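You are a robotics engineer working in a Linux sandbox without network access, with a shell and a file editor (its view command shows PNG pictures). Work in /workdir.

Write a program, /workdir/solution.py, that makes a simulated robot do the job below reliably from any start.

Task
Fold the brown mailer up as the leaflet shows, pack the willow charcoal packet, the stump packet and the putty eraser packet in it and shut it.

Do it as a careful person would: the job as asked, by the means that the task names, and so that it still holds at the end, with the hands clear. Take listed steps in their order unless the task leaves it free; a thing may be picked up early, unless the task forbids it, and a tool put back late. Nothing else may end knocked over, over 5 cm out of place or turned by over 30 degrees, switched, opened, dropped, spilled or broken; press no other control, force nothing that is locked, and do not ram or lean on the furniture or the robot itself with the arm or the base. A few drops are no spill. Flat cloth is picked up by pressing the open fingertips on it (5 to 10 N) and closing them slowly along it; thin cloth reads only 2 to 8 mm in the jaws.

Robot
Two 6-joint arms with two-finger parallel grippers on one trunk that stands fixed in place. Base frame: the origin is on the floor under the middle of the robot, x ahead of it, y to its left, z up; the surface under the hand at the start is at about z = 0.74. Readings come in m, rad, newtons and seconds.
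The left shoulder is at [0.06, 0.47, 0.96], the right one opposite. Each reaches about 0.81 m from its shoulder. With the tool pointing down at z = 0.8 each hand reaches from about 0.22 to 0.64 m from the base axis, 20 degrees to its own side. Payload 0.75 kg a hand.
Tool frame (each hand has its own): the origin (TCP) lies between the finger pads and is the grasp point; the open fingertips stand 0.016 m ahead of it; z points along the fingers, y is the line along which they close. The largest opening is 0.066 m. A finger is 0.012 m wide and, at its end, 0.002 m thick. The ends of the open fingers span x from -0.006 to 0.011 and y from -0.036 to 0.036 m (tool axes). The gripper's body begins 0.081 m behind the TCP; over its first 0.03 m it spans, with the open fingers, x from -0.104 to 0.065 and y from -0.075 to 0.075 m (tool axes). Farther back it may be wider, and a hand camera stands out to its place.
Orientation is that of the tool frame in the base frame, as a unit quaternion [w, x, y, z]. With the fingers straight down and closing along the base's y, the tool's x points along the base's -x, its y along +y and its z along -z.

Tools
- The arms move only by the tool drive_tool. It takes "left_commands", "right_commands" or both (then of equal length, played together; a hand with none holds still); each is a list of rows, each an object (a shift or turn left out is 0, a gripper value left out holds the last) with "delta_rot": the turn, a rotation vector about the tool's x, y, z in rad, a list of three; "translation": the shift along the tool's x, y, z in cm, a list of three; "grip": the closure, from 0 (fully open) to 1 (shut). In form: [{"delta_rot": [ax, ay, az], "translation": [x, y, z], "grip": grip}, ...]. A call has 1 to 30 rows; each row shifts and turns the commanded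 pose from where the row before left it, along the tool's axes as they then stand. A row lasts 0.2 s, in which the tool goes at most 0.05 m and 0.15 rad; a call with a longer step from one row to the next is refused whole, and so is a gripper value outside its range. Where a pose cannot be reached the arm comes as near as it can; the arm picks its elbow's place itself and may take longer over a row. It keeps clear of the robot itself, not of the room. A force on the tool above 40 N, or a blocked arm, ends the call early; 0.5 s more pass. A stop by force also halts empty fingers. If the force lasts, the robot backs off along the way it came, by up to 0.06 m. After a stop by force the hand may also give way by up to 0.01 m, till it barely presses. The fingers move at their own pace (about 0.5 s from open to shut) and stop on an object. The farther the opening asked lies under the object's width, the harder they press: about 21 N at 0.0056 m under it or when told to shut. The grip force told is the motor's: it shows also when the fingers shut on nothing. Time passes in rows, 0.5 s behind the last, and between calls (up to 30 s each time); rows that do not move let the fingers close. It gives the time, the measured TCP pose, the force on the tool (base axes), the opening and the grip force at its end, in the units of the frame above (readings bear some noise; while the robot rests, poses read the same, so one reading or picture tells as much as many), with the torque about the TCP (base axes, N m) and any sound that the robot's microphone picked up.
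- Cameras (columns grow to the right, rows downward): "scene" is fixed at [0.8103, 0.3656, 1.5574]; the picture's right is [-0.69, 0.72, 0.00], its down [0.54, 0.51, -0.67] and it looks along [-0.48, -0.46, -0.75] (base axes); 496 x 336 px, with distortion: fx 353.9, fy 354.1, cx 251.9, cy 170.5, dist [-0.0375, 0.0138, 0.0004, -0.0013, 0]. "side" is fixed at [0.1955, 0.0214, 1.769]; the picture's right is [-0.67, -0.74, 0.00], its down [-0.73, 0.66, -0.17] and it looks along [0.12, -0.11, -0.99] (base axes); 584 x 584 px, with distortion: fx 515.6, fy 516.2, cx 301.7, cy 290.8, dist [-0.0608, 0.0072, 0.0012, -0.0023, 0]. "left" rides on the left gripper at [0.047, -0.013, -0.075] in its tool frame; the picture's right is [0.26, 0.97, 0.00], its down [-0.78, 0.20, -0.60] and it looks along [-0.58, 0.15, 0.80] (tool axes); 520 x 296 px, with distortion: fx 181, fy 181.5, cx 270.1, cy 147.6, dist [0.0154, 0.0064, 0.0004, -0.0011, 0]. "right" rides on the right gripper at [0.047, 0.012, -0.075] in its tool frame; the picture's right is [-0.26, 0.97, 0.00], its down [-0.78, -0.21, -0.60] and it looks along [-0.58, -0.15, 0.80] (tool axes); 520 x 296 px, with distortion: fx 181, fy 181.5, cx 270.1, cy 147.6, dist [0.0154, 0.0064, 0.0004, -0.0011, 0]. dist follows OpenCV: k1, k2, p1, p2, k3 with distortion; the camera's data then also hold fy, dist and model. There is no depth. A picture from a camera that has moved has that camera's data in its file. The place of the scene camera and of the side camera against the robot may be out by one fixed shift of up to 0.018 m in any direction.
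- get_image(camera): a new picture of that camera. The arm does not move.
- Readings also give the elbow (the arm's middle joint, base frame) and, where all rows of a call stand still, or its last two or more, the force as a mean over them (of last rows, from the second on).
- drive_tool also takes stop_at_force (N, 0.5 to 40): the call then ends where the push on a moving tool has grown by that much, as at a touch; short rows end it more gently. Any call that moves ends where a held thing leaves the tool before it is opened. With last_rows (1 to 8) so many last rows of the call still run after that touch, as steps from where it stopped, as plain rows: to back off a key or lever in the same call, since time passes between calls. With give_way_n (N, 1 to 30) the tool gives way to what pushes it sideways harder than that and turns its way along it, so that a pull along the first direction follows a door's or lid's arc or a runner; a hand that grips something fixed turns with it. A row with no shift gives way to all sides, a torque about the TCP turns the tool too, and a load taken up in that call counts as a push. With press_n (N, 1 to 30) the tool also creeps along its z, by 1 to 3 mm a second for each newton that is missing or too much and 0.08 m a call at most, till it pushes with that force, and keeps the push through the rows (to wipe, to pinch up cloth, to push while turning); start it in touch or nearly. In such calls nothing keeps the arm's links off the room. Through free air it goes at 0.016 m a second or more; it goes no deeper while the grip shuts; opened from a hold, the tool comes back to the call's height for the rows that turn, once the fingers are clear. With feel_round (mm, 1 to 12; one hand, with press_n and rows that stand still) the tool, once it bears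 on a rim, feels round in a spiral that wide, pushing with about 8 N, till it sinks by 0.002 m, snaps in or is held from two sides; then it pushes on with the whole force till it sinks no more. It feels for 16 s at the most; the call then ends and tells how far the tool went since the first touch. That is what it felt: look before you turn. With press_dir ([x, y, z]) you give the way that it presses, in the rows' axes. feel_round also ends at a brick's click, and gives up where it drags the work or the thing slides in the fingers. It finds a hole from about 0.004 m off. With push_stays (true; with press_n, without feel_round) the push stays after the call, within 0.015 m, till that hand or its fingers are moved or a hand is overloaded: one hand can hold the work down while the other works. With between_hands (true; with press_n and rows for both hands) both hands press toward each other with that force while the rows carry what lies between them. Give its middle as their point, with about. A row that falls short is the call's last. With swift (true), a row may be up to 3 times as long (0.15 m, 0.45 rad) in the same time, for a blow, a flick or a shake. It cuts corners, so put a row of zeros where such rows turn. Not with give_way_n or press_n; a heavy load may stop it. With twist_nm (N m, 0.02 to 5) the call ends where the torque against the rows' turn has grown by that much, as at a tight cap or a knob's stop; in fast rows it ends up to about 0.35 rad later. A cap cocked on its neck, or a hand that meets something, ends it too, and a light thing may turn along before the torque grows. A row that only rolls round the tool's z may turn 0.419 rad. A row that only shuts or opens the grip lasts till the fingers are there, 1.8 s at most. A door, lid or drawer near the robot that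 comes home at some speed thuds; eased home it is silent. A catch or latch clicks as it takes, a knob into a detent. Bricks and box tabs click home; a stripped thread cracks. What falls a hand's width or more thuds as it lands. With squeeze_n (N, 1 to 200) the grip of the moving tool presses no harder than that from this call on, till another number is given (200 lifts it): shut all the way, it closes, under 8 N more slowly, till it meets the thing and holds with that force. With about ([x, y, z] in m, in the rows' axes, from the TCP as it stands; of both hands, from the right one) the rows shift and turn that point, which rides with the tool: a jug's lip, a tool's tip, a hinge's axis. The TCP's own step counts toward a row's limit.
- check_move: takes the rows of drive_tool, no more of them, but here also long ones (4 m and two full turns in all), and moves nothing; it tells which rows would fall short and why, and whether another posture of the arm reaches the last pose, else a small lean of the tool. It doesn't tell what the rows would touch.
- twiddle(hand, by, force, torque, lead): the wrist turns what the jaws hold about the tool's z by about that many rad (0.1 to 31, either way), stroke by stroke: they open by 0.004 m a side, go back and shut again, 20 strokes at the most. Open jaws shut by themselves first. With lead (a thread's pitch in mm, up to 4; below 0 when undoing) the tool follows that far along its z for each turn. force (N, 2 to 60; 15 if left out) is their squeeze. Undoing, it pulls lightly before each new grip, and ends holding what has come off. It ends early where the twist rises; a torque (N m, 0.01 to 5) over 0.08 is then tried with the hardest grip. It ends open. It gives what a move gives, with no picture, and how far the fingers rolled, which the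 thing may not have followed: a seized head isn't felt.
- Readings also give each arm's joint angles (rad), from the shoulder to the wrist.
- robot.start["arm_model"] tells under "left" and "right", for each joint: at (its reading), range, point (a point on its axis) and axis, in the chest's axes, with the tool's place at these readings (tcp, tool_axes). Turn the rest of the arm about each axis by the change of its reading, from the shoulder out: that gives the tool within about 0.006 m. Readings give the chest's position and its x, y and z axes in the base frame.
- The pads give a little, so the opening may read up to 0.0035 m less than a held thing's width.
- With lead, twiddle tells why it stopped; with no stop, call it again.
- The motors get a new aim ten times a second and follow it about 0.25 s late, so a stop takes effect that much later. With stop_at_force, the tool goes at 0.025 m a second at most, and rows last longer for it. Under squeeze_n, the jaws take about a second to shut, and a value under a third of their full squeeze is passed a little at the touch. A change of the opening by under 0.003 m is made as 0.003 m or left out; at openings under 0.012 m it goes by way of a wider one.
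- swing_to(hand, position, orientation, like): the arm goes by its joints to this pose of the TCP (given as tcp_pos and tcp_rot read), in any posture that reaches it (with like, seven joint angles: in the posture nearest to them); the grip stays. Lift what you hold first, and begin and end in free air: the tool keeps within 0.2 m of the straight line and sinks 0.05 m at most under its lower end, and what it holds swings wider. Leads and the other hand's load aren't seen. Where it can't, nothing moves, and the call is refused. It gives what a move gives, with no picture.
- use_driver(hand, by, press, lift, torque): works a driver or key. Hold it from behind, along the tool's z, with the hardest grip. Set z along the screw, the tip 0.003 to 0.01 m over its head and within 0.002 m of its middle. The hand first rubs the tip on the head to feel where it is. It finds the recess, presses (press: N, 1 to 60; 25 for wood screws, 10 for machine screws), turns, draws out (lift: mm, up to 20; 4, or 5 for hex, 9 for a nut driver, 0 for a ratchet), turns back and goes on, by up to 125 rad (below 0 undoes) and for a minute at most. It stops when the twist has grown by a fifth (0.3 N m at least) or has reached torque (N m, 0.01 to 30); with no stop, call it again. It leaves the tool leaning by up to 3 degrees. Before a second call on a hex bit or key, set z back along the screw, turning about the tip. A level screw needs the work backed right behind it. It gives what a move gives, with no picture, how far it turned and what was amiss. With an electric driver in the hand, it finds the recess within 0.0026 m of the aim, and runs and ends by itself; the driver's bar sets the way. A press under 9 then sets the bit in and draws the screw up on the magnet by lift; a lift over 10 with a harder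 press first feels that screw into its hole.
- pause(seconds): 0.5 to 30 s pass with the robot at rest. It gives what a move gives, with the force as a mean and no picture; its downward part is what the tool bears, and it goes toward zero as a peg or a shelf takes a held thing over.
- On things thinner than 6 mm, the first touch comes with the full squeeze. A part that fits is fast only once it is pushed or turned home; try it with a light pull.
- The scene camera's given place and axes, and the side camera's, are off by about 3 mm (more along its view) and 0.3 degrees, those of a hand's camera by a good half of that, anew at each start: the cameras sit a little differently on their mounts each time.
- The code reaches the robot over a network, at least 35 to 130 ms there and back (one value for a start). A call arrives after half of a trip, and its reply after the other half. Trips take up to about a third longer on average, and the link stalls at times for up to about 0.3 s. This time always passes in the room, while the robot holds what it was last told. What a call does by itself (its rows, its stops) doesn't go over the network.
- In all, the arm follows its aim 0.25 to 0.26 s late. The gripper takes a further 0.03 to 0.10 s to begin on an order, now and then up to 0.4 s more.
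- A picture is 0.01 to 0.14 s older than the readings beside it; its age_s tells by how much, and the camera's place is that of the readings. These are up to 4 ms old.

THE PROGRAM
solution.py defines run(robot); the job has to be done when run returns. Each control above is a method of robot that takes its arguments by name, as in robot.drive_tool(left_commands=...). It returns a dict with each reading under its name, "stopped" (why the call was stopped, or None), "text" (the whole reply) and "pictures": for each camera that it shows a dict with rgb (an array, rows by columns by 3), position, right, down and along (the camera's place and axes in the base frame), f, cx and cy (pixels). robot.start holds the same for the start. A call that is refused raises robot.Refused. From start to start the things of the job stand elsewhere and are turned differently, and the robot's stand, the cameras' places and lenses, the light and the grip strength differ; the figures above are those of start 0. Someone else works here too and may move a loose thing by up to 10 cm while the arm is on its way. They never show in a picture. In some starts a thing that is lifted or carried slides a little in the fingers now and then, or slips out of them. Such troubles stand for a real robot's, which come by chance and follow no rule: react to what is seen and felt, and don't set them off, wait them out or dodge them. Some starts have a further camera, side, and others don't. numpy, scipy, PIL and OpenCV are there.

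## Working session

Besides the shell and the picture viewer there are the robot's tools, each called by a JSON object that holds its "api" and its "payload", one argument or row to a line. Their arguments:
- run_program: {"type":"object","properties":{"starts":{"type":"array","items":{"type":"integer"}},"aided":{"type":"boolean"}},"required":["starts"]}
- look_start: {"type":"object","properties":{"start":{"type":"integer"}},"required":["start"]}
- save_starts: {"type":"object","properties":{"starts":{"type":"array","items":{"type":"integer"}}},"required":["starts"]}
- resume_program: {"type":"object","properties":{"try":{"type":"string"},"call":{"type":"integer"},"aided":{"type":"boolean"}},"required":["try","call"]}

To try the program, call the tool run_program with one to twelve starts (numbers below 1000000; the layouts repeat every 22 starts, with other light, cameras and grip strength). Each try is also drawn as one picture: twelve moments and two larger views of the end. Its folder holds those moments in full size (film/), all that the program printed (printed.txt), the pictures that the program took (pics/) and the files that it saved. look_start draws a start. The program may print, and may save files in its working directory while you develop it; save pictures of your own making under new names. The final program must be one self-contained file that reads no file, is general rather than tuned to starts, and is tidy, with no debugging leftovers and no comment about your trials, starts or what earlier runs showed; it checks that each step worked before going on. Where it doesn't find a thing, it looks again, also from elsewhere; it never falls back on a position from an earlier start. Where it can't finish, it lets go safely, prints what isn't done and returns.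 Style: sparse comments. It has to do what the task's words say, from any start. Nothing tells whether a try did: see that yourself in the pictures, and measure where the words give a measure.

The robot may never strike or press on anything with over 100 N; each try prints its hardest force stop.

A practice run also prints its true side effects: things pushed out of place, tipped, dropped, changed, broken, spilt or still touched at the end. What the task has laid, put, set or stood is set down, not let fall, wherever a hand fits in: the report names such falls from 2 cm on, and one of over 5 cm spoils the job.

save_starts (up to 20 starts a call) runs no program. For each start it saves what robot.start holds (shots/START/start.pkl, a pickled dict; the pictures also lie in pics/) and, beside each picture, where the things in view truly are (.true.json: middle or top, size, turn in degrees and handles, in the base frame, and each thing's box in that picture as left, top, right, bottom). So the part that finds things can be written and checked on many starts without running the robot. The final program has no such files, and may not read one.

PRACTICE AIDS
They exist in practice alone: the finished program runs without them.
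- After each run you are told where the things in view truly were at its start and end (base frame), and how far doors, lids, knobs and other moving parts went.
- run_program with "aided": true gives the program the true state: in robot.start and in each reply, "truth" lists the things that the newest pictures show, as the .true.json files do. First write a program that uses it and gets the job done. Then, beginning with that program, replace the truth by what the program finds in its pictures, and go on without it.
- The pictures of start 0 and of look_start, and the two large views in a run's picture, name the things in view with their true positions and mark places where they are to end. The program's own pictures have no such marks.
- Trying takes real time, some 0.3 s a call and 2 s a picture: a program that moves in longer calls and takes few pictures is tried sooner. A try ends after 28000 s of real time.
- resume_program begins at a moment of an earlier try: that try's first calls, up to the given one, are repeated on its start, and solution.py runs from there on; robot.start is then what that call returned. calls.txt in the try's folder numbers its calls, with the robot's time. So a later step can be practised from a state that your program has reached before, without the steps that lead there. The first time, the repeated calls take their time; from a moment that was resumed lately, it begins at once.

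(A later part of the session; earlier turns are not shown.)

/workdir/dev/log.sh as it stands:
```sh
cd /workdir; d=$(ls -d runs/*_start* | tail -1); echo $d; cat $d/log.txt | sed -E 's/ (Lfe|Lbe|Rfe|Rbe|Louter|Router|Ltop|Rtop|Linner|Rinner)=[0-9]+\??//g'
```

```bash
cd /workdir; for s in 90 91 92 93 94 95 96 97 98 99 100 101; do echo "== $s"; grep -E "TROUBLE|FINISHED|ENDED|state|pressed|wing=|click" runs/098_start$s/log.txt | sed -E 's/\[ */[/g; s/  +/ /g' | cut -c1-150 | grep -vE "^ ?call" ; done
```

```text
== 90
TROUBLE #271 rolling in the left wall | Trouble('the left arm was held up (stopped in row 1 (left hand): the force on the tool passed its limit at 40 
 state (393 147 -0.6) front=87 back=90 Lfe=90 Lbe=90 Louter=90 Ltop=78 Linner=101 Rfe=-6? Rbe=-2 | l [-4.1 89.2 7.7] w 23.6 | r [51.7 -69.9 46.5] w 1.
 pressed #319 [90.5 89. 90.3] tab [80.68, 0.41] w 5.7 at [0.1 82.8 68.2] f/b 90 89 tilt 0 
 pressed #416 [90.5 90.3 89. ] tab [-80.68, 0.25] w 7.2 at [-0.1 -82.2 68.6] f/b 91 90 tilt 0 
 wing #567 (382 91 -12.0) lid=2 tuck=68 Lwing=157 | l at [61. 46.9 120.4] err [4.1 3.6 -1.5] w 60.0 | r at [46.7 -49.8 124.9] err [3.6 -2.6 4.7] w 1.9
look l #571 t1082 (382 90 -11.4) Lwing=93 lid=4 ag 0.81 | z 1 tilt 1 err [0.7 -1.9 -0.1] tuck-4 Rtop+4 Rinner-4
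 wing #603 (378 96 -10.7) lid=-8 Lwing=94 Rwing=155 | l at [25.6 37.5 186.9] err [5.2 2.6 5.1] w 1.9 | r at [64.2 -42.1 121.9] err [2.5 1.8 0. ] w 60.
look r #607 t1156 (384 98 -11.5) Rwing=94 lid=-4 ag 0.72 | z 4 tilt 4 err [5.6 3.7 0.7] lid+4 tuck-3 Ltop+4 Linner-4
 tuck pressed (386 91 -10.8) back=91 lid=92 tuck=88 z -0 tilt 0 | l [175.6 23.8 -2.8] [229.8 24.1 -14.5] w 55.5 | r [230.2 -103.5 -187.6] [174.5 -138.
FINISHED t1198
== 91
 pressed #265 [90.4 92. 87.4] tab [80.79, 0.06] w 6.5 at [-5.8 82.2 66.1] f/b 90 90 tilt 0 
 pressed #357 [90.5 84.4 94.9] tab [-80.7, 0.96] w 6.5 at [-1.8 -81. 67.7] f/b 91 90 tilt 0 
 wing #502 (368 106 -0.8) lid=1 tuck=68 Lwing=159 | l at [62. 45.9 120.9] err [2. 2. -1.] w 60.1 | r at [47.4 -48. 124. ] err [1.7 -2.6 3.4] w 1.9
look l #506 t1002 (369 106 -0.6) Lwing=93 lid=4 ag 0.78 | z 1 tilt 0 err [1.3 -0.5 0.1] tuck-4 Rtop+9 Rinner-9
 wing #538 (364 106 -0.3) lid=-7 Lwing=95 Rwing=155 | l at [25.5 39.7 185.1] err [4.4 -0.5 3. ] w 1.9 | r at [62.7 -39.2 121. ] err [3.1 3.4 -0.9] w 5
look r #542 t1077 (368 108 -1.0) Rwing=94 lid=-4 ag 0.78 | z 4 tilt 4 err [3.5 1.9 0.6] lid+4 Lwing-5
 tuck pressed (376 109 0.2) back=91 lid=92 tuck=88 z -0 tilt 0 | l [178.9 21. -1.3] [233.1 21.7 -13. ] w 55.5 | r [240.9 -104. -185.9] [185.4 -139. -1
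FINISHED t1121
== 92
 pressed #245 [90.5 94. 85.4] tab [80.81, -0.19] w 6.8 at [-7.3 81.9 69.1] f/b 90 90 tilt 0 
 pressed #338 [90.5 89.3 90.1] tab [-80.79, 0.37] w 7.3 at [-0.2 -79.5 67.1] f/b 90 90 tilt 0 
 wing #491 (372 92 -8.5) lid=-3 tuck=68 Lwing=158 | l at [65.1 42. 123.6] err [3.3 1.7 1.7] w 60.1 | r at [51.1 -46.8 121.9] err [-0.1 -1.3 1. ] w 2.0
look l #495 t1002 (376 90 -8.3) Lwing=95 lid=-1 ag 0.71 | z 3 tilt 3 err [3.8 -3.1 -0.2] tuck-3 Rtop+4 Rinner-5
 wing #527 (368 95 -9.3) Lwing=94 Rwing=155 | l at [23.7 35.3 180.4] err [0.7 -1.1 0.2] w 2.0 | r at [61. -38.8 119.7] err [-0.9 -0.3 -2.2] w 60.1
look r #531 t1079 (369 97 -9.5) Rwing=91 lid=1 ag 0.85 | z -0 tilt 0 err [0.8 2. -0.1] tuck-4
 tuck pressed (372 100 -8.8) back=91 lid=92 tuck=88 z -0 tilt 0 | l [167.5 19.8 -5.7] [220.9 20.2 -17.1] w 54.6 | r [233. -110.1 -182.2] [176.3 -143.7
FINISHED t1124
== 93
 pressed #243 [90.5 94. 85.4] tab [80.81, -0.19] w 5.5 at [-4.3 82.7 66.8] f/b 90 90 tilt 0 
 pressed #342 [90.5 90.1 89.3] tab [-80.79, 0.28] w 5.7 at [-1.3 -82.2 69.6] f/b 91 90 tilt 0 
 wing #487 (373 109 0.3) lid=-0 tuck=67 Lwing=156 | l at [57.5 40.6 121.4] err [1.4 -0.2 -0.5] w 60.0 | r at [46.8 -51.3 125.4] err [5. -2.6 5.6] w 1.
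look l #491 t983 (375 107 0.3) Lwing=95 lid=2 ag 0.81 | z 3 tilt 3 err [3.2 -2.5 -0.2] lid+3 tuck-3 Rtop+4 Rinner-4
 wing #523 (367 113 0.8) lid=-8 Lwing=93 Rwing=155 | l at [27.1 36.4 186.2] err [3.2 1.9 4.5] w 1.8 | r at [62. -40.9 119.4] err [1.2 1.9 -2.5] w 59.8
look r #527 t1058 (371 115 0.4) Rwing=95 lid=-4 ag 0.78 | z 5 tilt 4 err [4.1 1.8 1.3] lid+4 Lwing-5
 tuck pressed (366 115 -0.1) back=91 lid=92 tuck=88 z -0 tilt 0 | l [173.3 22.6 -1.8] [227. 22.9 -13.9] w 55.0 | r [227.4 -108.3 -182.1] [170.7 -141.5
FINISHED t1103
== 94
 pressed #236 [90.5 91.1 88.2] tab [80.68, 0.16] w 7.3 at [-3.7 82.7 67. ] f/b 90 91 tilt 0 
 pressed #324 [90.5 94.2 85.4] tab [-81.04, -0.21] w 4.5 at [-0. -83.6 65.4] f/b 90 90 tilt 0 
 wing #477 (377 90 -10.1) lid=-6 tuck=67 Lwing=150 | l at [59.6 45.3 119.8] err [1.4 3.2 -2.1] w 60.2 | r at [52.5 -47.7 129.5] err [2.8 -0.6 5.4] w 2
look l #481 t958 (381 81 -9.8) Lwing=90 lid=-2 ag 0.63 | z 5 tilt 6 err [4.9 -8.1 -0.9] lid+4
 wing #513 (370 95 -10.4) Lwing=89 Rwing=148 | l at [31.2 34.2 177.3] err [2.7 2.6 -3.1] w 2.0 | r at [60.8 -41.2 120.9] err [-4.3 1.3 -1. ] w 60.2
look r #517 t1033 (373 96 -11.1) Rwing=90 lid=-2 ag 0.78 | z 1 tilt 1 err [2.6 1.5 -0.4] tuck-5
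 tuck pressed (370 94 -11.1) back=91 lid=92 tuck=88 z -0 tilt 0 | l [170.3 22.9 -1.9] [224.5 23.4 -13.7] w 55.5 | r [220.6 -106.7 -186.4] [163.9 -140.
FINISHED t1076
== 95
 pressed #260 [90.4 88.9 90.4] tab [80.68, 0.43] w 5.3 at [-2.8 80.9 65.3] f/b 90 90 tilt 0 
 pressed #362 [90.4 94.2 85.1] tab [-80.7, -0.2] w 6.8 at [3.2 -77.5 68.7] f/b 91 90 tilt 0 
 wing #506 (374 92 -1.2) lid=0 tuck=66 Lwing=154 | l at [60.8 42.6 119.7] err [-0.3 2.5 -2.2] w 60.0 | r at [51.4 -52.7 124.5] err [0.4 0.5 2.4] w 1.9
look l #510 t1001 (372 91 -1.0) Lwing=91 lid=3 ag 0.81 | z -0 tilt 0 err [-1.2 -0.6 0.2] tuck-5
 wing #542 (372 92 -0.7) lid=-5 Lwing=92 Rwing=150 | l at [18.5 38.7 185.3] err [0.8 -0.2 1.7] w 1.9 | r at [63.5 -44.9 120.7] err [2.2 -1. -1.2] w 60
look r #546 t1076 (375 94 -1.3) Rwing=89 lid=-3 ag 0.83 | z 2 tilt 2 err [2.7 1.7 0.1] tuck-3 Ltop+5 Linner-5
 tuck pressed (378 92 -0.3) back=91 lid=92 tuck=88 z -0 tilt 0 | l [177.5 24.1 0.3] [232.1 24.3 -11.9] w 55.9 | r [231.9 -105.3 -183.3] [176.7 -141. -
FINISHED t1120
== 96
 pressed #288 [90.5 94. 85.3] tab [80.7, -0.19] w 5.6 at [-2.9 82.6 67.1] f/b 90 90 tilt 0 
 pressed #379 [90.5 93.9 85.4] tab [-80.7, -0.18] w 5.9 at [-0.4 -81.5 68.6] f/b 91 90 tilt 0 
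 wing #522 (384 89 -0.3) lid=1 tuck=67 Lwing=153 | l at [56. 44.4 119.9] err [0.1 2.1 -2. ] w 59.9 | r at [45.4 -50.3 124.5] err [2.7 -3. 3.7] w 1.9
look l #526 t1050 (386 89 -0.2) Lwing=93 lid=3 ag 0.77 | z 3 tilt 3 err [2.9 -2.1 -0.4] tuck-3
 wing #558 (379 93 0.5) lid=-8 Lwing=91 Rwing=152 | l at [25.6 35.4 185.8] err [3.6 0. 4.2] w 1.9 | r at [61.2 -41.9 121.5] err [2.2 0.1 -0.4] w 59.9
look r #562 t1128 (382 95 -0.0) Rwing=93 lid=-4 ag 0.74 | z 4 tilt 4 err [3. 2.5 1. ] lid+4 Lwing-5
 tuck pressed (383 98 0.2) back=91 lid=92 tuck=88 z -0 tilt 0 | l [174.9 20.7 -2. ] [228.5 21.1 -13.7] w 54.8 | r [232.4 -109.3 -184.9] [176.2 -143.6 
FINISHED t1173
== 97
 pressed #252 [90.5 89.8 89.5] tab [80.68, 0.31] w 5.0 at [-3.3 81.9 67.6] f/b 90 89 tilt 0 
 pressed #345 [90.5 94.1 85.2] tab [-80.7, -0.2] w 5.8 at [-0.7 -79. 68.7] f/b 91 90 tilt 0 
 wing #500 (395 90 -3.0) lid=2 tuck=67 Lwing=156 | l at [61.6 45.5 120.5] err [3.4 1.3 -1.4] w 60.1 | r at [46.4 -49.8 123.2] err [1.9 -3.2 3.2] w 1.8
look l #504 t986 (396 89 -2.5) Lwing=92 lid=3 ag 0.81 | z -0 tilt 0 err [1. -0.9 0.5] tuck-3
 wing #536 (395 91 -1.7) lid=-7 Lwing=94 Rwing=152 | l at [21.4 37.9 188.9] err [3.5 -0.1 6.7] w 1.8 | r at [60.2 -44.5 121.9] err [1.4 -1.1 0. ] w 59
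look r #540 t1061 (400 92 -1.9) Rwing=94 lid=-4 ag 0.70 | z 4 tilt 4 err [4.5 1.3 1.2] lid+4 Lwing-7 Linner-3
 tuck pressed (401 91 -0.8) back=91 lid=92 tuck=88 z -0 tilt 0 | l [173. 20.9 -2.7] [227.1 21.7 -14.9] w 55.4 | r [237.8 -105.9 -183.9] [182.6 -141.7 
FINISHED t1105
== 98
 pressed #274 [90.5 91.9 87.5] tab [80.79, 0.06] w 5.5 at [-4.5 83.1 66.1] f/b 90 89 tilt 0 
 pressed #368 [90.5 94. 85.3] tab [-80.7, -0.19] w 6.2 at [5.1 -79.1 69.5] f/b 91 90 tilt 0 
 wing #531 (393 91 -7.5) lid=-1 tuck=68 Lwing=156 | l at [60. 42.7 121.1] err [2.2 1.7 -0.8] w 60.1 | r at [48.8 -48.9 126.4] err [3.3 -1.8 4.2] w 2.0
look l #535 t1069 (395 87 -7.0) Lwing=96 lid=2 ag 0.62 | z 4 tilt 4 err [3.7 -5.1 -0.2] lid+4
 wing #570 (387 96 -7.2) lid=-9 Lwing=93 Rwing=151 | l at [29.2 35.8 186. ] err [4.9 2.3 5. ] w 2.0 | r at [62.6 -42.1 122.2] err [1.9 1. 0.3] w 60.1
look r #574 t1150 (395 102 -8.4) Rwing=87 lid=-5 ag 0.64 | z 5 tilt 6 err [7.1 6.4 0.9] lid+4 Rwing-3
 tuck pressed (396 96 -7.1) back=91 lid=92 tuck=88 z -0 tilt 0 | l [179.7 22.4 -1.7] [233.8 22.9 -13.8] w 55.4 | r [237.7 -108.1 -184.9] [181.8 -143.1
FINISHED t1195
== 99
 pressed #276 [90.5 94.2 85.3] tab [80.92, -0.21] w 4.3 at [-3.7 84.2 67.1] f/b 90 90 tilt 0 
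 pressed #371 [90.5 93.9 85.4] tab [-80.7, -0.18] w 7.0 at [2. -79.2 68.1] f/b 91 90 tilt 0 
 wing #521 (379 91 -9.3) lid=-0 tuck=68 Lwing=151 | l at [56.8 45.7 120.2] err [0.7 4.3 -1.7] w 60.0 | r at [46.4 -46.8 126.5] err [2.6 0.7 5.1] w 1.9
look l #525 t1046 (379 90 -8.3) Lwing=94 lid=2 ag 0.76 | z 3 tilt 2 err [2. -2.6 -0.3] tuck-3 Lwing+4
 wing #557 (371 96 -7.7) lid=-10 tuck=71 Lwing=90 Rwing=154 | l at [28. 35.9 186.9] err [3. 0.7 5.6] w 1.9 | r at [62.3 -38.9 122.5] err [0.1 2.9 0.6]
look r #561 t1123 (377 101 -8.8) Rwing=90 lid=-7 ag 0.64 | z 5 tilt 5 err [5.9 6.3 0.8] lid+4
 tuck pressed (379 96 -7.9) back=91 lid=92 tuck=88 z -0 tilt 0 | l [176.4 23. -2.5] [230.5 23.1 -14.3] w 55.4 | r [229.2 -104.8 -188.3] [173.8 -140.2 
FINISHED t1167
== 100
 pressed #237 [90.5 94.2 85.1] tab [80.7, -0.21] w 5.6 at [-3.1 78.4 67.3] f/b 90 91 tilt 0 
 pressed #329 [90.5 85.6 93.7] tab [-80.69, 0.81] w 7.3 at [1.5 -82.1 67.9] f/b 91 90 tilt 0 
 wing #478 (378 91 -8.7) lid=-3 tuck=67 Lwing=158 | l at [62.8 41.5 120.3] err [3.1 1.4 -1.6] w 60.2 | r at [49.5 -48.8 125.8] err [1.4 -0.2 5. ] w 2.
look l #482 t978 (380 87 -8.3) Lwing=96 lid=1 ag 0.72 | z 4 tilt 4 err [2.9 -4.8 -0.1] lid+4 Rtop+8 Rinner-9
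 wing #514 (369 96 -8.8) lid=-6 Lwing=94 Rwing=151 | l at [31. 34.7 180.2] err [3.5 1.6 -1. ] w 2.1 | r at [63.4 -41.6 121.6] err [-0.2 1.4 -0.3] w 60
look r #518 t1055 (371 98 -9.4) Rwing=86 lid=-4 ag 0.80 | z 2 tilt 1 err [1.7 1.5 0. ] tuck-4 Lwing+3 Rwing-4
 tuck pressed (370 96 -9.3) back=91 lid=92 tuck=88 z -0 tilt 0 | l [171.9 21.5 -3.2] [225.5 22.1 -15. ] w 54.9 | r [222.5 -106.3 -185.8] [166. -140.4 
FINISHED t1100
== 101
 pressed #252 [90.5 94.1 85.3] tab [80.81, -0.2] w 4.8 at [-3.9 83.2 65.7] f/b 90 90 tilt 0 
 pressed #356 [90.5 87.5 91.9] tab [-80.79, 0.59] w 6.6 at [3.2 -82.8 66.4] f/b 91 90 tilt 0 
 wing #516 (365 72 -6.4) lid=-3 tuck=67 Lwing=149 | l at [59.4 44.7 119. ] err [1.3 2.7 -2.9] w 60.0 | r at [49. -51.3 126.4] err [1.1 -3.8 2.7] w 1.8
look l #520 t1004 (368 69 -6.0) Lwing=89 lid=-0 ag 0.57 | z 4 tilt 4 err [3.6 -4.4 -0.3] lid+4 Rtop+6 Rinner-7
 wing #552 (349 79 -6.4) lid=-11 tuck=74 Lwing=89 Rwing=160 | l at [37.3 33.8 177.9] err [2.8 1.7 -3.3] w 2.0 | r at [72.8 -42.4 119.5] err [-0.6 2.2 
look r #556 t1079 (350 79 -7.3) Rwing=94 lid=-7 ag 0.80 | z 1 tilt 1 err [0.6 0.7 -0.4] tuck-5
 tuck pressed (348 80 -7.9) back=91 lid=92 tuck=88 z -0 tilt 0 | l [170.9 22.4 -0.7] [225.1 23.2 -13.2] w 55.6 | r [212.3 -106.4 -185.3] [155. -139. -
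FINISHED t1122
```

```bash
cd /workdir; python3 dev/ends.py 098 v/ends.png; cat dev/ends.py
```

```text
"last wrist picture of each try of a run, side by side: python3 dev/ends.py RUN OUT"
import sys,glob,re
from PIL import Image,ImageDraw
ds=sorted(glob.glob(f'/workdir/runs/{sys.argv[1]}_start*'),key=lambda d:int(d.split('start')[-1]))
W,H=400,230; im=Image.new('RGB',(W*4,H*((len(ds)+3)//4)))
for i,d in enumerate(ds):
    f=sorted(glob.glob(d+'/pics/*_left.png')+glob.glob(d+'/pics/*_right.png'),key=lambda f:int(re.findall(r'(\d+)_',f.split('/')[-1])[0]))[-1]
    a=Image.open(f).convert('RGB').crop((130,0,400,155)).resize((W,H),Image.LANCZOS); ImageDraw.Draw(a).text((4,4),d.split('start')[-1],fill=(255,0,0))
    im.paste(a,(W*(i%4),H*(i//4)))
im.save(sys.argv[2])
```

View /workdir/v/ends.png

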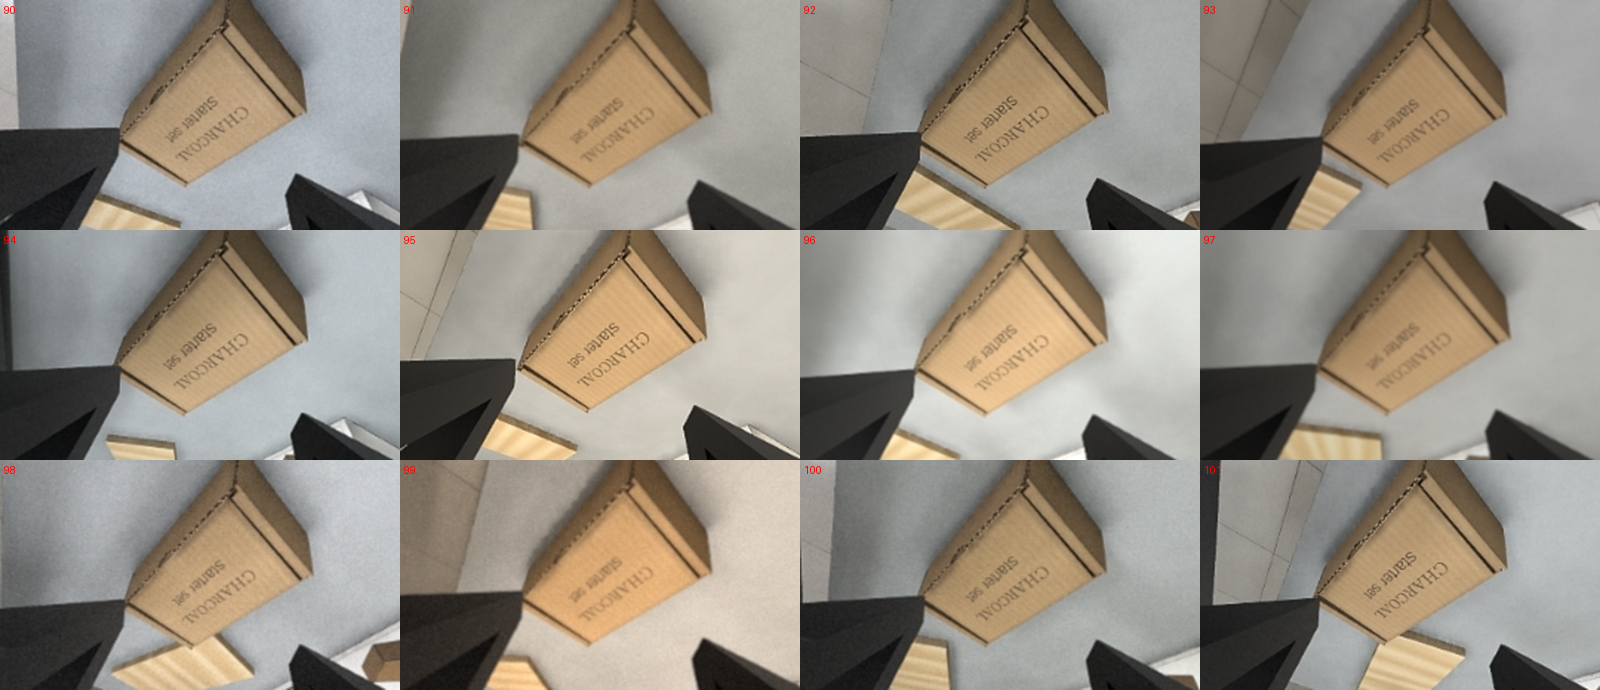

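```bash
cd /workdir; grep -n -B14 -A32 "TROUBLE" runs/098_start90/log.txt | sed -E 's/\[ */[/g; s/  +/ /g' | cut -c1-220; grep -c click runs/098_start*/log.txt; sed -n 262,274p runs/098_start90/calls.txt | cut -c1-300
```

```text
42-look l #219 t440 (391 147 -6.8) ag 0.68 | z 1 tilt 0 err [0.7 -0.6 0. ] Rfe+3
43- ear #226 (394 146 -6.8) front=87 Lfe=94 Lbe=154 | l at [38.4 54.1 21.5] err [1.5 -0.3 -1.9] w 0.0 | r at [69.5 -69.7 42.1] err [3.7 -0.7 2.8] w 1.9
44-look l #232 t481 (395 146 -6.7) Lbe=90 ag 0.72 | z 1 tilt 0 err [0.8 -0.8 0.1] Rfe+3
45-station [394.8 145.7 -6.7] 18.70
46- before #238 (392 144 -6.5) tips [-20.9 241.5 5.6] [-21. 209.3 34.6] w 43.3 err [0.9 0.7 -1.6] F [-8.1, -1.4, 4.2] 
47- side up #242 (392 144 -6.1) Lbe=92 Louter=90 Ltop=8 Linner=7 | l at [-20.9 62.2 124.1] err [1.3 0.2 -1.3] w 43.7 | r at [69.4 -69.5 42.4] err [3.2 -2.1 1.1] w 1.9
48-look l #249 t508 (395 146 -6.9) Louter=42 Linner=4 ag 0.86 | z 1 tilt 0 err [1.5 -2.4 -0.1] Rfe+3
49-station [390. 148. 0.] 16.16
50-look l #255 t514 (391 146 -0.1) ag 0.83 | z 1 tilt 0 err [1.1 -1.3 0.2] Rfe+3
51- down #262 [90.2 98.6 47.5] tab [45.8, 10.06] w 47.9 at [-5.1 68.1 6.7] f/b 87 90 tilt 0 
52- down #263 [90.2 98.6 47.5] tab [45.8, 10.06] w 47.9 at [-5.1 68.1 6.7] f/b 87 90 tilt 0 
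53- shut #267 [90. 70.4 109.7] tab [81.96, 2.65] w 8.4 at [-5. 85.1 6.6] f/b 87 90 tilt 0 
54- tilted #270 [90.4 78.1 102.2] tab [81.93, 1.72] w 11.8 at [-5. 86.2 7. ] f/b 87 90 tilt 0 
55- call 271 ['stopped in row 1 (left hand): the force on the tool passed its limit at 40 N (the readings are from after the stop); the commanded pose is now the measured one']
56:TROUBLE #271 rolling in the left wall | Trouble('the left arm was held up (stopped in row 1 (left hand): the force on the tool passed its limit at 40 N (the readings are from after the stop); the commanded pose is now
57- state (393 147 -0.6) front=87 back=90 Lfe=90 Lbe=90 Louter=90 Ltop=78 Linner=101 Rfe=-6? Rbe=-2 | l [-4.1 89.2 7.7] w 23.6 | r [51.7 -69.9 46.5] w 1.9
58-located 2 0.77 0.50 1.41
59-look l #288 t562 (396 145 -0.4) Louter=65 Linner=4 ag 0.77 | z -0 tilt 0 err [1. -1.6 0.2] Ltop-79 Rfe+3
60-station [396. 144.5 -0.4] 20.41
61-look l #297 t573 (399 146 -0.5) ag 0.59 | z 1 tilt 0 err [1.1 -1.1 0.1] Ltop-79 Rfe+3
62- down #304 [89.6 78.8 100.4] tab [80.69, 1.74] w 47.9 at [-2. 67.9 6.8] f/b 87 88 tilt 0 
63- down #306 [89.6 78.8 100.4] tab [80.69, 1.74] w 47.9 at [1.5 68.9 10.6] f/b 87 88 tilt 0 
64- shut #310 [89.7 79.5 100.9] tab [82.01, 1.63] w 8.4 at [1.7 84.9 10.9] f/b 87 88 tilt 0 
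65- call 312 ['heard: click']
66- tilted #313 [90.4 81.3 99.1] tab [81.98, 1.34] w 11.4 at [1.7 86.3 11.4] f/b 87 88 tilt 0 
67- open #315 [89.6 81.1 98.2] tab [80.75, 1.47] w 24.3 at [1.1 87.1 11.1] f/b 88 88 tilt 0 
68- pressed #319 [90.5 89. 90.3] tab [80.68, 0.41] w 5.7 at [0.1 82.8 68.2] f/b 90 89 tilt 0 
69-look l #325 t614 (400 146 -0.2) ag 0.88 | z -0 tilt 0 err [0.7 -1.2 0.4] Ltop+4 Rfe+3
70-SAVED left_side call 326
71-board [381. -287.7 91. ] 0.54
72-board [379.9 -287.8 91.2] 0.83
73-station [376. 112. 0.] 14.90
74-look r #341 t639 (380 114 0.5) ag 0.58 | z -0 tilt 0 err [0.9 0.4 0. ] Ltop+4 Linner-4
75- ear #348 (379 114 0.6) front=91 back=90 Lfe=90 Lbe=89 Ltop=90 Linner=90 Rbe=164 | l at [-50.9 34.5 47.2] err [1.3 -1. 1.3] w 2.3 | r at [34.2 -52.6 15.3] err [2.2 1. -0.6] w 0.0
76-look r #354 t699 (380 115 0.3) Rbe=95 ag 0.84 | z -0 tilt 0 err [1.4 1.2 -0.4] Ltop+4 Linner-4 Rbe-3
77-station [380.1 115.1 0.3] 18.94
78- ear #361 (380 115 -0.2) Rfe=155 Rbe=98 | l at [-50.9 34.5 46.9] err [2.9 1. 1.1] w 2.3 | r at [-29.6 -57.7 16. ] err [0.7 -3.3 0.1] w 0.0
79-look r #366 t750 (382 117 -0.6) Rbe=95 Rfe=89 ag 0.86 | z -0 tilt 0 err [2.2 1.1 -0.4] Ltop+4 Linner-4 Rfe-4 Rbe-3
80-station [376. 130. 0.] 18.72
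81-look r #372 t757 (373 127 0.4) ag 0.74 | z 1 tilt 0 err [2. 1.1 -0.1] Ltop+4 Linner-4 Rfe-3
82- before #378 (370 128 0.5) tips [-23.1 -207.2 35.7] [-23.2 -239.3 6.6] w 43.3 err [-0.5 0.7 -0.6] F [-7.0, -5.9, 6.1] 
83- side up #382 (372 129 1.5) Router=90 Rtop=8 Rinner=7 | l at [-50.7 34.6 47.1] err [1. 0.2 -0.8] w 2.3 | r at [-22.6 -62. 126.2] err [3.4 -0.9 0.9] w 43.7
84-look r #388 t782 (375 130 1.5) Router=41 Rinner=5 Rbe=95 Rfe=87 ag 0.80 | z -0 tilt 0 err [1.9 0.8 -0.2] Ltop+4 Linner-4 Rfe-6 Rbe-3
85-station [362. 112. 0.] 14.96
86-look r #394 t788 (363 111 -0.1) ag 0.74 | z -0 tilt 0 err [1.4 1.1 -0.3] Ltop+4 Linner-4 Rfe-4
87- down #401 [90.2 98.4 45.8] tab [-44.05, 11.29] w 47.9 at [-3.7 -67.6 14.5] f/b 91 90 tilt 0 
88- down #403 [90.1 98.4 47.5] tab [-45.63, 10.28] w 47.9 at [-3.3 -68.5 7.1] f/b 91 90 tilt 0 
runs/098_start100/log.txt:2
runs/098_start101/log.txt:2
runs/098_start90/log.txt:2
runs/098_start91/log.txt:2
runs/098_start92/log.txt:2
runs/098_start93/log.txt:2
runs/098_start94/log.txt:2
runs/098_start95/log.txt:2
runs/098_start96/log.txt:2
runs/098_start97/log.txt:2
runs/098_start98/log.txt:2
runs/098_start99/log.txt:2
262 531.7 s get_image
263 531.8 s get_image
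264 533.9 s drive_tool
265 534.8 s drive_tool
266 536.0 s drive_tool
267 536.0 s get_image
268 537.3 s drive_tool
269 538.6 s drive_tool
270 538.6 s get_image
271 539.9 s drive_tool
272 539.9 s get_image
273 540.0 s get_image
274 540.2 s get_image
```

```bash
cd /workdir; cat src/core.py
```

```text
from contextlib import suppress
from functools import partial

import cv2
import numpy as np
from scipy.ndimage import gaussian_filter, map_coordinates
from scipy.optimize import least_squares, minimize
from scipy.spatial import ConvexHull, cKDTree
from scipy.spatial.transform import Rotation

# Lengths are in mm, angles in degrees, except joint angles (rad).
TABLE = 740.0
UP = np.array([0.0, 0.0, 1.0])
OPEN = 66.0
FINGERTIP = np.array([4.0, 0.0, 16.0])
UPPER_ARM, ELBOW_SKEW, FOREARM, HAND = 305.85, 0.19595, 300.0, 199.7
FLANGE = np.array([[0.0, 0, 1], [0, 1, 0], [-1, 0, 0]])


class Trouble(Exception):
    pass


def turn(vector):
    return Rotation.from_rotvec(vector).as_matrix()


def turn_of(matrix):
    return Rotation.from_matrix(matrix).as_rotvec()


def spin(axis, angle):
    c, s, i, j = np.cos(angle), np.sin(angle), (axis + 1) % 3, (axis + 2) % 3
    R = np.zeros(np.shape(angle) + (3, 3))
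    R[..., axis, axis], R[..., i, i], R[..., j, j], R[..., j, i], R[..., i, j] = 1, c, c, s, -s
    return R


rx, ry, rz = (partial(spin, axis) for axis in range(3))


def cos(degrees):
    return np.cos(np.radians(degrees))


def sin(degrees):
    return np.sin(np.radians(degrees))


def wrap(degrees, period=360):
    return (degrees + period / 2) % period - period / 2


def length(vectors):
    return np.linalg.norm(vectors, axis=-1)


def apply(R, vectors):
    return (R @ vectors[..., None])[..., 0]


def grid(*axes):
    return np.stack(np.meshgrid(*axes, indexing="ij"), -1).reshape(-1, len(axes))


def block(*spans, step=25):
    return grid(*[np.linspace(a, b, 2 + int((b - a) / step)) for a, b in spans])


def cuboid(size, place, level):
    """The corners of a block at place (x, y, yaw) that lies level mm over the table."""
    return grid(*np.outer(size, [-0.5, 0.5])) @ rz(-np.radians(place[2])) + [place[0], place[1], TABLE + level + size[2] / 2]


def lean(azimuth, tilt, roll=0, skew=0):
    """Fingers tilted from straight down toward azimuth, and by skew to its left; roll 0 has the camera below."""
    azimuth, tilt, roll, skew = np.radians([azimuth, tilt, roll, skew])
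    return rz(azimuth) @ ry(-tilt) @ rx(skew) @ np.diag([-1.0, 1, -1]) @ rz(roll)


def toward(R, way):
    """The unit vector along the jaws' line that points most nearly along way."""
    return R[:, 1] * np.sign(R[:, 1] @ way)


def fingers(opening):
    """Points on the two fingers, in the tool's axes from the point between the fingertips."""
    sections = ((0, -7, 7, 0, 2), (25, -14, 14, 2, 14), (50, -21, 20, 3, 28), (75, -28, 27, 5, 30))
    return [np.array([(x, s * (opening / 2 + y), -back) for back, x0, x1, y0, y1 in sections
                      for x in (x0, x1) for y in (y0, y1)]) for s in (1, -1)]


class Arm:
    """One arm, with its calibration. A pose is the point between the fingertips and the tool's orientation."""

    def __init__(self, robot, name):
        self.robot, self.name, self.other = robot, name, None
        self.side = s = 1 if name == "left" else -1
        self.shoulder = np.array([60.0, 470.0 * s, 960.0])
        self.body = [block((-39, 21), (-75, 75), (-130, -97)), block((-36, 28), (-36, 36), (-230, -130), step=40),
                     block((-114, -59), (-25, 25), (-165, -100)), block((26, 61), (-13 * s - 18, -13 * s + 18), (-118, -88))]
        self.offsets, self.shift, self.mount = np.zeros(6), np.zeros(3), np.zeros(6)
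        self.opening, self.holds, self.raised, self.clicks = OPEN, None, 0, 0
        self.heading, self.pressing, self.load, self.greys = np.zeros(6), False, np.zeros((0, 3)), []
        self.read(robot.start)
        self.sync()

    def read(self, reply):
        j, s = reply[self.name + "_joint angles"], -self.side
        self.q = np.array([s * j[0], j[1], j[3], s * j[4], j[5], s * j[6]])
        self.rounding = 1000 * np.array(reply[self.name + "_tcp_pos"]) - self.forward(self.q)[0]
        self.width = 1000 * reply[self.name + "_gripper_width"]

    def call(self, control, **arguments):
        try:
            reply = getattr(self.robot, control)(**arguments)
        except self.robot.Refused as refusal:
            raise Trouble(f"{control} was refused: {refusal}")
        if "left_tcp_pos" in reply:
            self.read(reply)
            self.other.read(reply)
        self.clicks += "click" in reply["text"]
        return reply

    def sync(self):
        self.q_aim, self.bias = self.q.copy(), np.zeros(6)
        self.q_sent = self.q + self.lag(self.q)

    def anchor(self):
        """After a move through free air: takes up what is left between the hand and its aim."""
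        self.q_aim, self.bias = self.q.copy(), self.q_sent - self.q - self.lag(self.q)

    def links(self, q):
        """The elbow, the wrist and the tool's orientation."""
        q = np.asarray(q).T
        upper = rz(q[0]) @ ry(q[1])
        fore = upper @ ry(q[2] - np.pi / 2)
        elbow = self.shoulder + upper @ ry(ELBOW_SKEW)[:, 2] * UPPER_ARM
        return elbow, elbow + fore[..., 0] * FOREARM, fore @ rx(q[3]) @ ry(q[4]) @ rx(q[5]) @ FLANGE

    def hand(self, opening):
        return np.vstack([*self.body, *fingers(opening), self.load])

    def cloud(self, q, opening):
        """Points on the hand and along the forearm, and how far the arm stands out round each."""
        (p, R), (elbow, wrist, _), hand = self.pose(q), self.links(q + self.offsets), self.hand(opening)
        forearm = np.linspace(elbow, wrist, 7, axis=-2) + self.shift
        points = np.concatenate([hand @ np.swapaxes(R, -1, -2) + p[..., None, :], forearm], -2)
        return points, np.r_[np.zeros(len(hand)), np.full(7, 38)]

    def forward(self, q):
        _, wrist, R = self.links(q)
        return wrist + R[..., 2] * HAND, R

    def pose(self, q):
        p, R = self.forward(q + self.offsets)
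        return p + self.shift + R @ FINGERTIP, R

    def now(self):
        p, R = self.pose(self.q)
        return p + self.rounding, R

    def aim(self):
        return self.pose(self.q_aim)

    def solve(self, p, R):
        """The joints for these poses, and how far they are inside the arm's limits."""
        w = p - self.shift - R @ (FINGERTIP + UP * HAND) - self.shoulder
        span = length(w)
        d = np.clip(span, 10, 605)
        q0 = np.arctan2(w[..., 1], w[..., 0])
        q1 = np.arccos(w[..., 2] / span) - ELBOW_SKEW - np.arccos((UPPER_ARM ** 2 + d * d - FOREARM ** 2) / (2 * UPPER_ARM * d))
        q2 = np.pi + ELBOW_SKEW - np.arccos((UPPER_ARM ** 2 + FOREARM ** 2 - d * d) / (2 * UPPER_ARM * FOREARM))
        M = ry(np.pi / 2 - q1 - q2) @ rz(-q0) @ R @ FLANGE.T
        q = np.stack([q0, q1, q2, np.arctan2(M[..., 1, 0], -M[..., 2, 0]), np.arccos(np.clip(M[..., 0, 0], -1, 1)),
                      np.arctan2(M[..., 0, 1], M[..., 0, 2])], -1) - self.offsets
        a = np.degrees(np.moveaxis(q, -1, 0))
        return q, np.min([599 - span, (span - 160) / 2, 3 * (69.3 - a[1]), 174 - abs(a[3]), a[4] - 7, 125 - a[4], 174 - abs(a[5])], 0)

    def joints(self, p, R):
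        q, slack = self.solve(p, R)
        if slack < 0:
            raise Trouble(f"the {self.name} arm cannot reach {np.round(p)}")
        return q

    def softness(self, p):
        """By how far the hand has to aim into the table at p to press with about 5 N."""
        return (length((p - self.shoulder)[:2]) / 240) ** 2

    def lag(self, q):
        """What friction and sag take from each joint, by the way it last went."""
        elbow, wrist = UPPER_ARM * np.sin(q[1] + ELBOW_SKEW) / 1000, FOREARM * np.sin(q[1] + q[2]) / 1000
        rising = np.array([2, 0.5 - 31 * elbow, 11 - 52 * wrist, 4.5, 2.6, 1])
        falling = np.array([-2, -14.5 - 93 * elbow, 3 - 80 * wrist, -4.5, -7.3, -1])
        return (rising + falling + self.heading * (rising - falling)) / 2000

    def rows(self, q, opening):
        """The rows that bring the joints to q: one, or two where one would be too long."""
        self.heading = np.clip(self.heading + (q - self.q_aim) / 0.001, -1, 1)
        if self.pressing:
            self.heading[1] = 1
        start, self.q_aim, self.q_sent = self.q_sent, q, q + self.lag(q) + self.bias
        for count in (2, 3):
            p, R = self.forward(np.linspace(start, self.q_sent, count))
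            back = np.swapaxes(R[:-1], 1, 2)
            shifts, turns = apply(back, np.diff(p, axis=0)), turn_of(back @ R[1:])
            if length(shifts).max() < 49 and length(turns).max() < 0.148:
                break
        rows = [{"translation": (shift / 10).tolist(), "delta_rot": twist.tolist()} for shift, twist in zip(shifts, turns)]
        if opening != self.opening:
            self.opening = opening
            rows[0]["grip"] = float(np.clip(1 - opening / OPEN, 0, 1))
        return rows

    def grips(self):
        return self.opening == 0 and bool(self.holds or len(self.load))

    def drive(self, joints, opening=None, **options):
        ahead, stops = list(zip(joints, np.broadcast_to(self.opening if opening is None else opening, len(joints)))), 0
        while ahead:
            rows, sent = [], []
            while ahead and len(rows) < 29:
                sent.append(ahead.pop(0))
                rows += self.rows(*sent[-1])
            stop = self.call("drive_tool", **{self.name + "_commands": rows}, **options)["stopped"]
            (p, R), (p_aim, R_aim) = self.now(), self.aim()
            if stop or length(p - p_aim) > 25 or length(turn_of(R.T @ R_aim)) > 0.15:
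                self.sync()
                # Card that the fingers only push or guide may well part from them.
                concerned = self.other if self.other.name + " hand" in str(stop) else self
                if "left the tool" not in str(stop) or concerned.grips() or stops > 2:
                    raise Trouble(f"the {self.name} arm was held up" + (f" ({stop})" if stop else ""))
                ahead, stops = sent[np.argmin([abs(q - self.q).max() for q, _ in sent]):] + ahead, stops + 1
                self.opening = self.width

    def play(self, poses, opening=None, **options):
        """One row for each pose."""
        joints = [self.joints(*pose) for pose in poses]
        if np.abs(np.diff([self.q_aim] + joints, axis=0)).max() > 0.7:
            raise Trouble(f"the {self.name} wrist would have to flip")
        self.drive(joints, opening, **options)

    def move(self, *way, step=25.0, opening=None, **options):
        """Straight lines through the poses of way, at step mm a row."""
        (p0, R0), poses = self.aim(), []
        for p, R in way:
            twist = turn_of(R0.T @ R)
            n = int(max(1, np.ceil(length(p - p0) / step - 1e-3), np.ceil(length(twist) / 0.11)))
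            poses += [(p0 + (p - p0) * k / n, R0 @ turn(twist * k / n)) for k in range(1, n + 1)]
            p0, R0 = p, R
        self.play(poses, opening, **options)

    def arc(self, way):
        """The rows that lead through the poses of way by the joints."""
        q0, joints = self.q_aim, []
        for pose in way:
            q = self.joints(*pose)
            p, R = self.forward(np.linspace(q0, q, 21))
            pace = max(length(np.diff(p, axis=0)).max() / 36, length(turn_of(np.swapaxes(R[:-1], 1, 2) @ R[1:])).max() / 0.125)
            joints += list(np.linspace(q0, q, 1 + int(np.ceil(max(20 * pace, np.abs(q - q0).max() / 0.25, 1))))[1:])
            q0 = q
        return np.array(joints)

    def jaws(self, opening, squeeze=200, rows=3):
        self.drive([self.q_aim] * rows, opening, squeeze_n=squeeze)

    def settle(self, within=1.5, tries=2):
        """Takes out what friction has left between the hand and its aim."""
        q_aim = self.q_aim
        for _ in range(tries):
            if length(self.now()[0] - self.pose(q_aim)[0]) > within:
                self.anchor()
                self.drive([q_aim] * 2)

    def wait(self, seconds):
        for _ in range(int(np.ceil(seconds / 30))):
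            self.call("pause", seconds=seconds / np.ceil(seconds / 30))
```

```bash
cd /workdir; for f in runs/098_start*/log.txt runs/093_start7[4-7]/log.txt; do echo -n "${f:5:12} "; grep -E "^ +(shut|tilted|open) |click" $f | sed -E 's/\[ */[/g; s/  +/ /g' | awk '{ if ($0 ~ /click/) printf "CLICK "; else { match($0,/at \[[^]]*\]/); split(substr($0,RSTART+4,RLENGTH-5),a," "); match($0,/tab \[[^]]*\]/); split(substr($0,RSTART+5,RLENGTH-6),t,", "); printf "%s z%s t%s | ", substr($1,1,2), a[3], t[2] } }'; echo; done
```

```text
098_start100 sh z6.1 t1.82 | CLICK ti z6.6 t1.53 | op z7.3 t1.61 | sh z7.5 t2.63 | ti z7.9 t1.97 | op z8.2 t1.97 | CLICK 
098_start101 sh z8.8 t2.61 | CLICK ti z9. t1.54 | op z9.7 t1.63 | sh z7.6 t2.6 | CLICK ti z9.7 t1.52 | op z9.7 t1.62 | 
098_start90/ sh z6.6 t2.65 | ti z7. t1.72 | sh z10.9 t1.63 | CLICK ti z11.4 t1.34 | op z11.1 t1.47 | sh z6.8 t2.66 | ti z8.6 t1.85 | op z8.3 t1.89 | CLICK 
098_start91/ sh z8.9 t2.61 | CLICK ti z9. t1.52 | op z9.2 t1.62 | sh z6.2 t2.68 | ti z7.3 t2.08 | op z7.4 t2.01 | CLICK 
098_start92/ sh z7.9 t2.58 | ti z8.6 t2.0 | op z9.1 t1.92 | CLICK sh z8.8 t2.58 | CLICK ti z8.9 t1.55 | op z7.7 t1.64 | 
098_start93/ sh z9.5 t2.63 | CLICK ti z8.6 t1.54 | op z8.2 t1.66 | sh z8.4 t2.65 | ti z8.6 t1.71 | op z8.7 t1.74 | CLICK 
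098_start94/ sh z9.8 t2.68 | CLICK ti z9.6 t1.52 | op z8.6 t1.62 | sh z8.4 t2.56 | ti z8.2 t1.73 | op z6.4 t1.75 | CLICK 
098_start95/ sh z7.3 t2.63 | CLICK ti z6.4 t1.53 | op z5.9 t1.63 | sh z7.7 t2.66 | ti z9.2 t2.17 | op z9.1 t2.02 | CLICK 
098_start96/ sh z8.2 t2.61 | CLICK ti z7.5 t1.53 | op z7.8 t1.63 | sh z7.6 t2.52 | ti z8.8 t1.68 | op z8.9 t1.75 | CLICK 
098_start97/ sh z10.1 t2.64 | CLICK ti z9.3 t1.54 | op z8.4 t1.64 | sh z7.1 t2.48 | ti z7.5 t1.96 | op z8.9 t1.96 | CLICK 
098_start98/ sh z9.5 t2.63 | CLICK ti z8.2 t1.55 | op z8.1 t1.66 | sh z7.7 t2.63 | ti z8.5 t2.04 | op z9.6 t1.96 | CLICK 
098_start99/ sh z7.8 t1.79 | CLICK ti z7.4 t1.41 | op z7.3 t1.49 | sh z6.8 t2.63 | ti z8.3 t2.03 | op z8.5 t2.03 | CLICK 
093_start74/ sh z7.3 t2.65 | ti z7.2 t1.84 | op z7.4 t1.87 | CLICK sh z5.4 t2.24 | ti z6.3 t1.86 | op z7.3 t1.83 | CLICK 
093_start75/ sh z7.9 t2.6 | ti z8. t1.75 | op z8.4 t1.81 | CLICK sh z10.2 t2.63 | ti z10.3 t1.85 | op z10.6 t1.9 | CLICK 
093_start76/ sh z9.7 t2.59 | CLICK ti z8.8 t1.52 | op z9.6 t1.61 | sh z8.9 t2.58 | ti z9.7 t2.17 | op z10.7 t2.01 | CLICK 
093_start77/ sh z10.6 t2.6 | CLICK ti z10.7 t1.53 | op z9.6 t1.62 | sh z7.1 t2.55 | ti z7. t1.75 | op z7.4 t1.81 | CLICK 
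```

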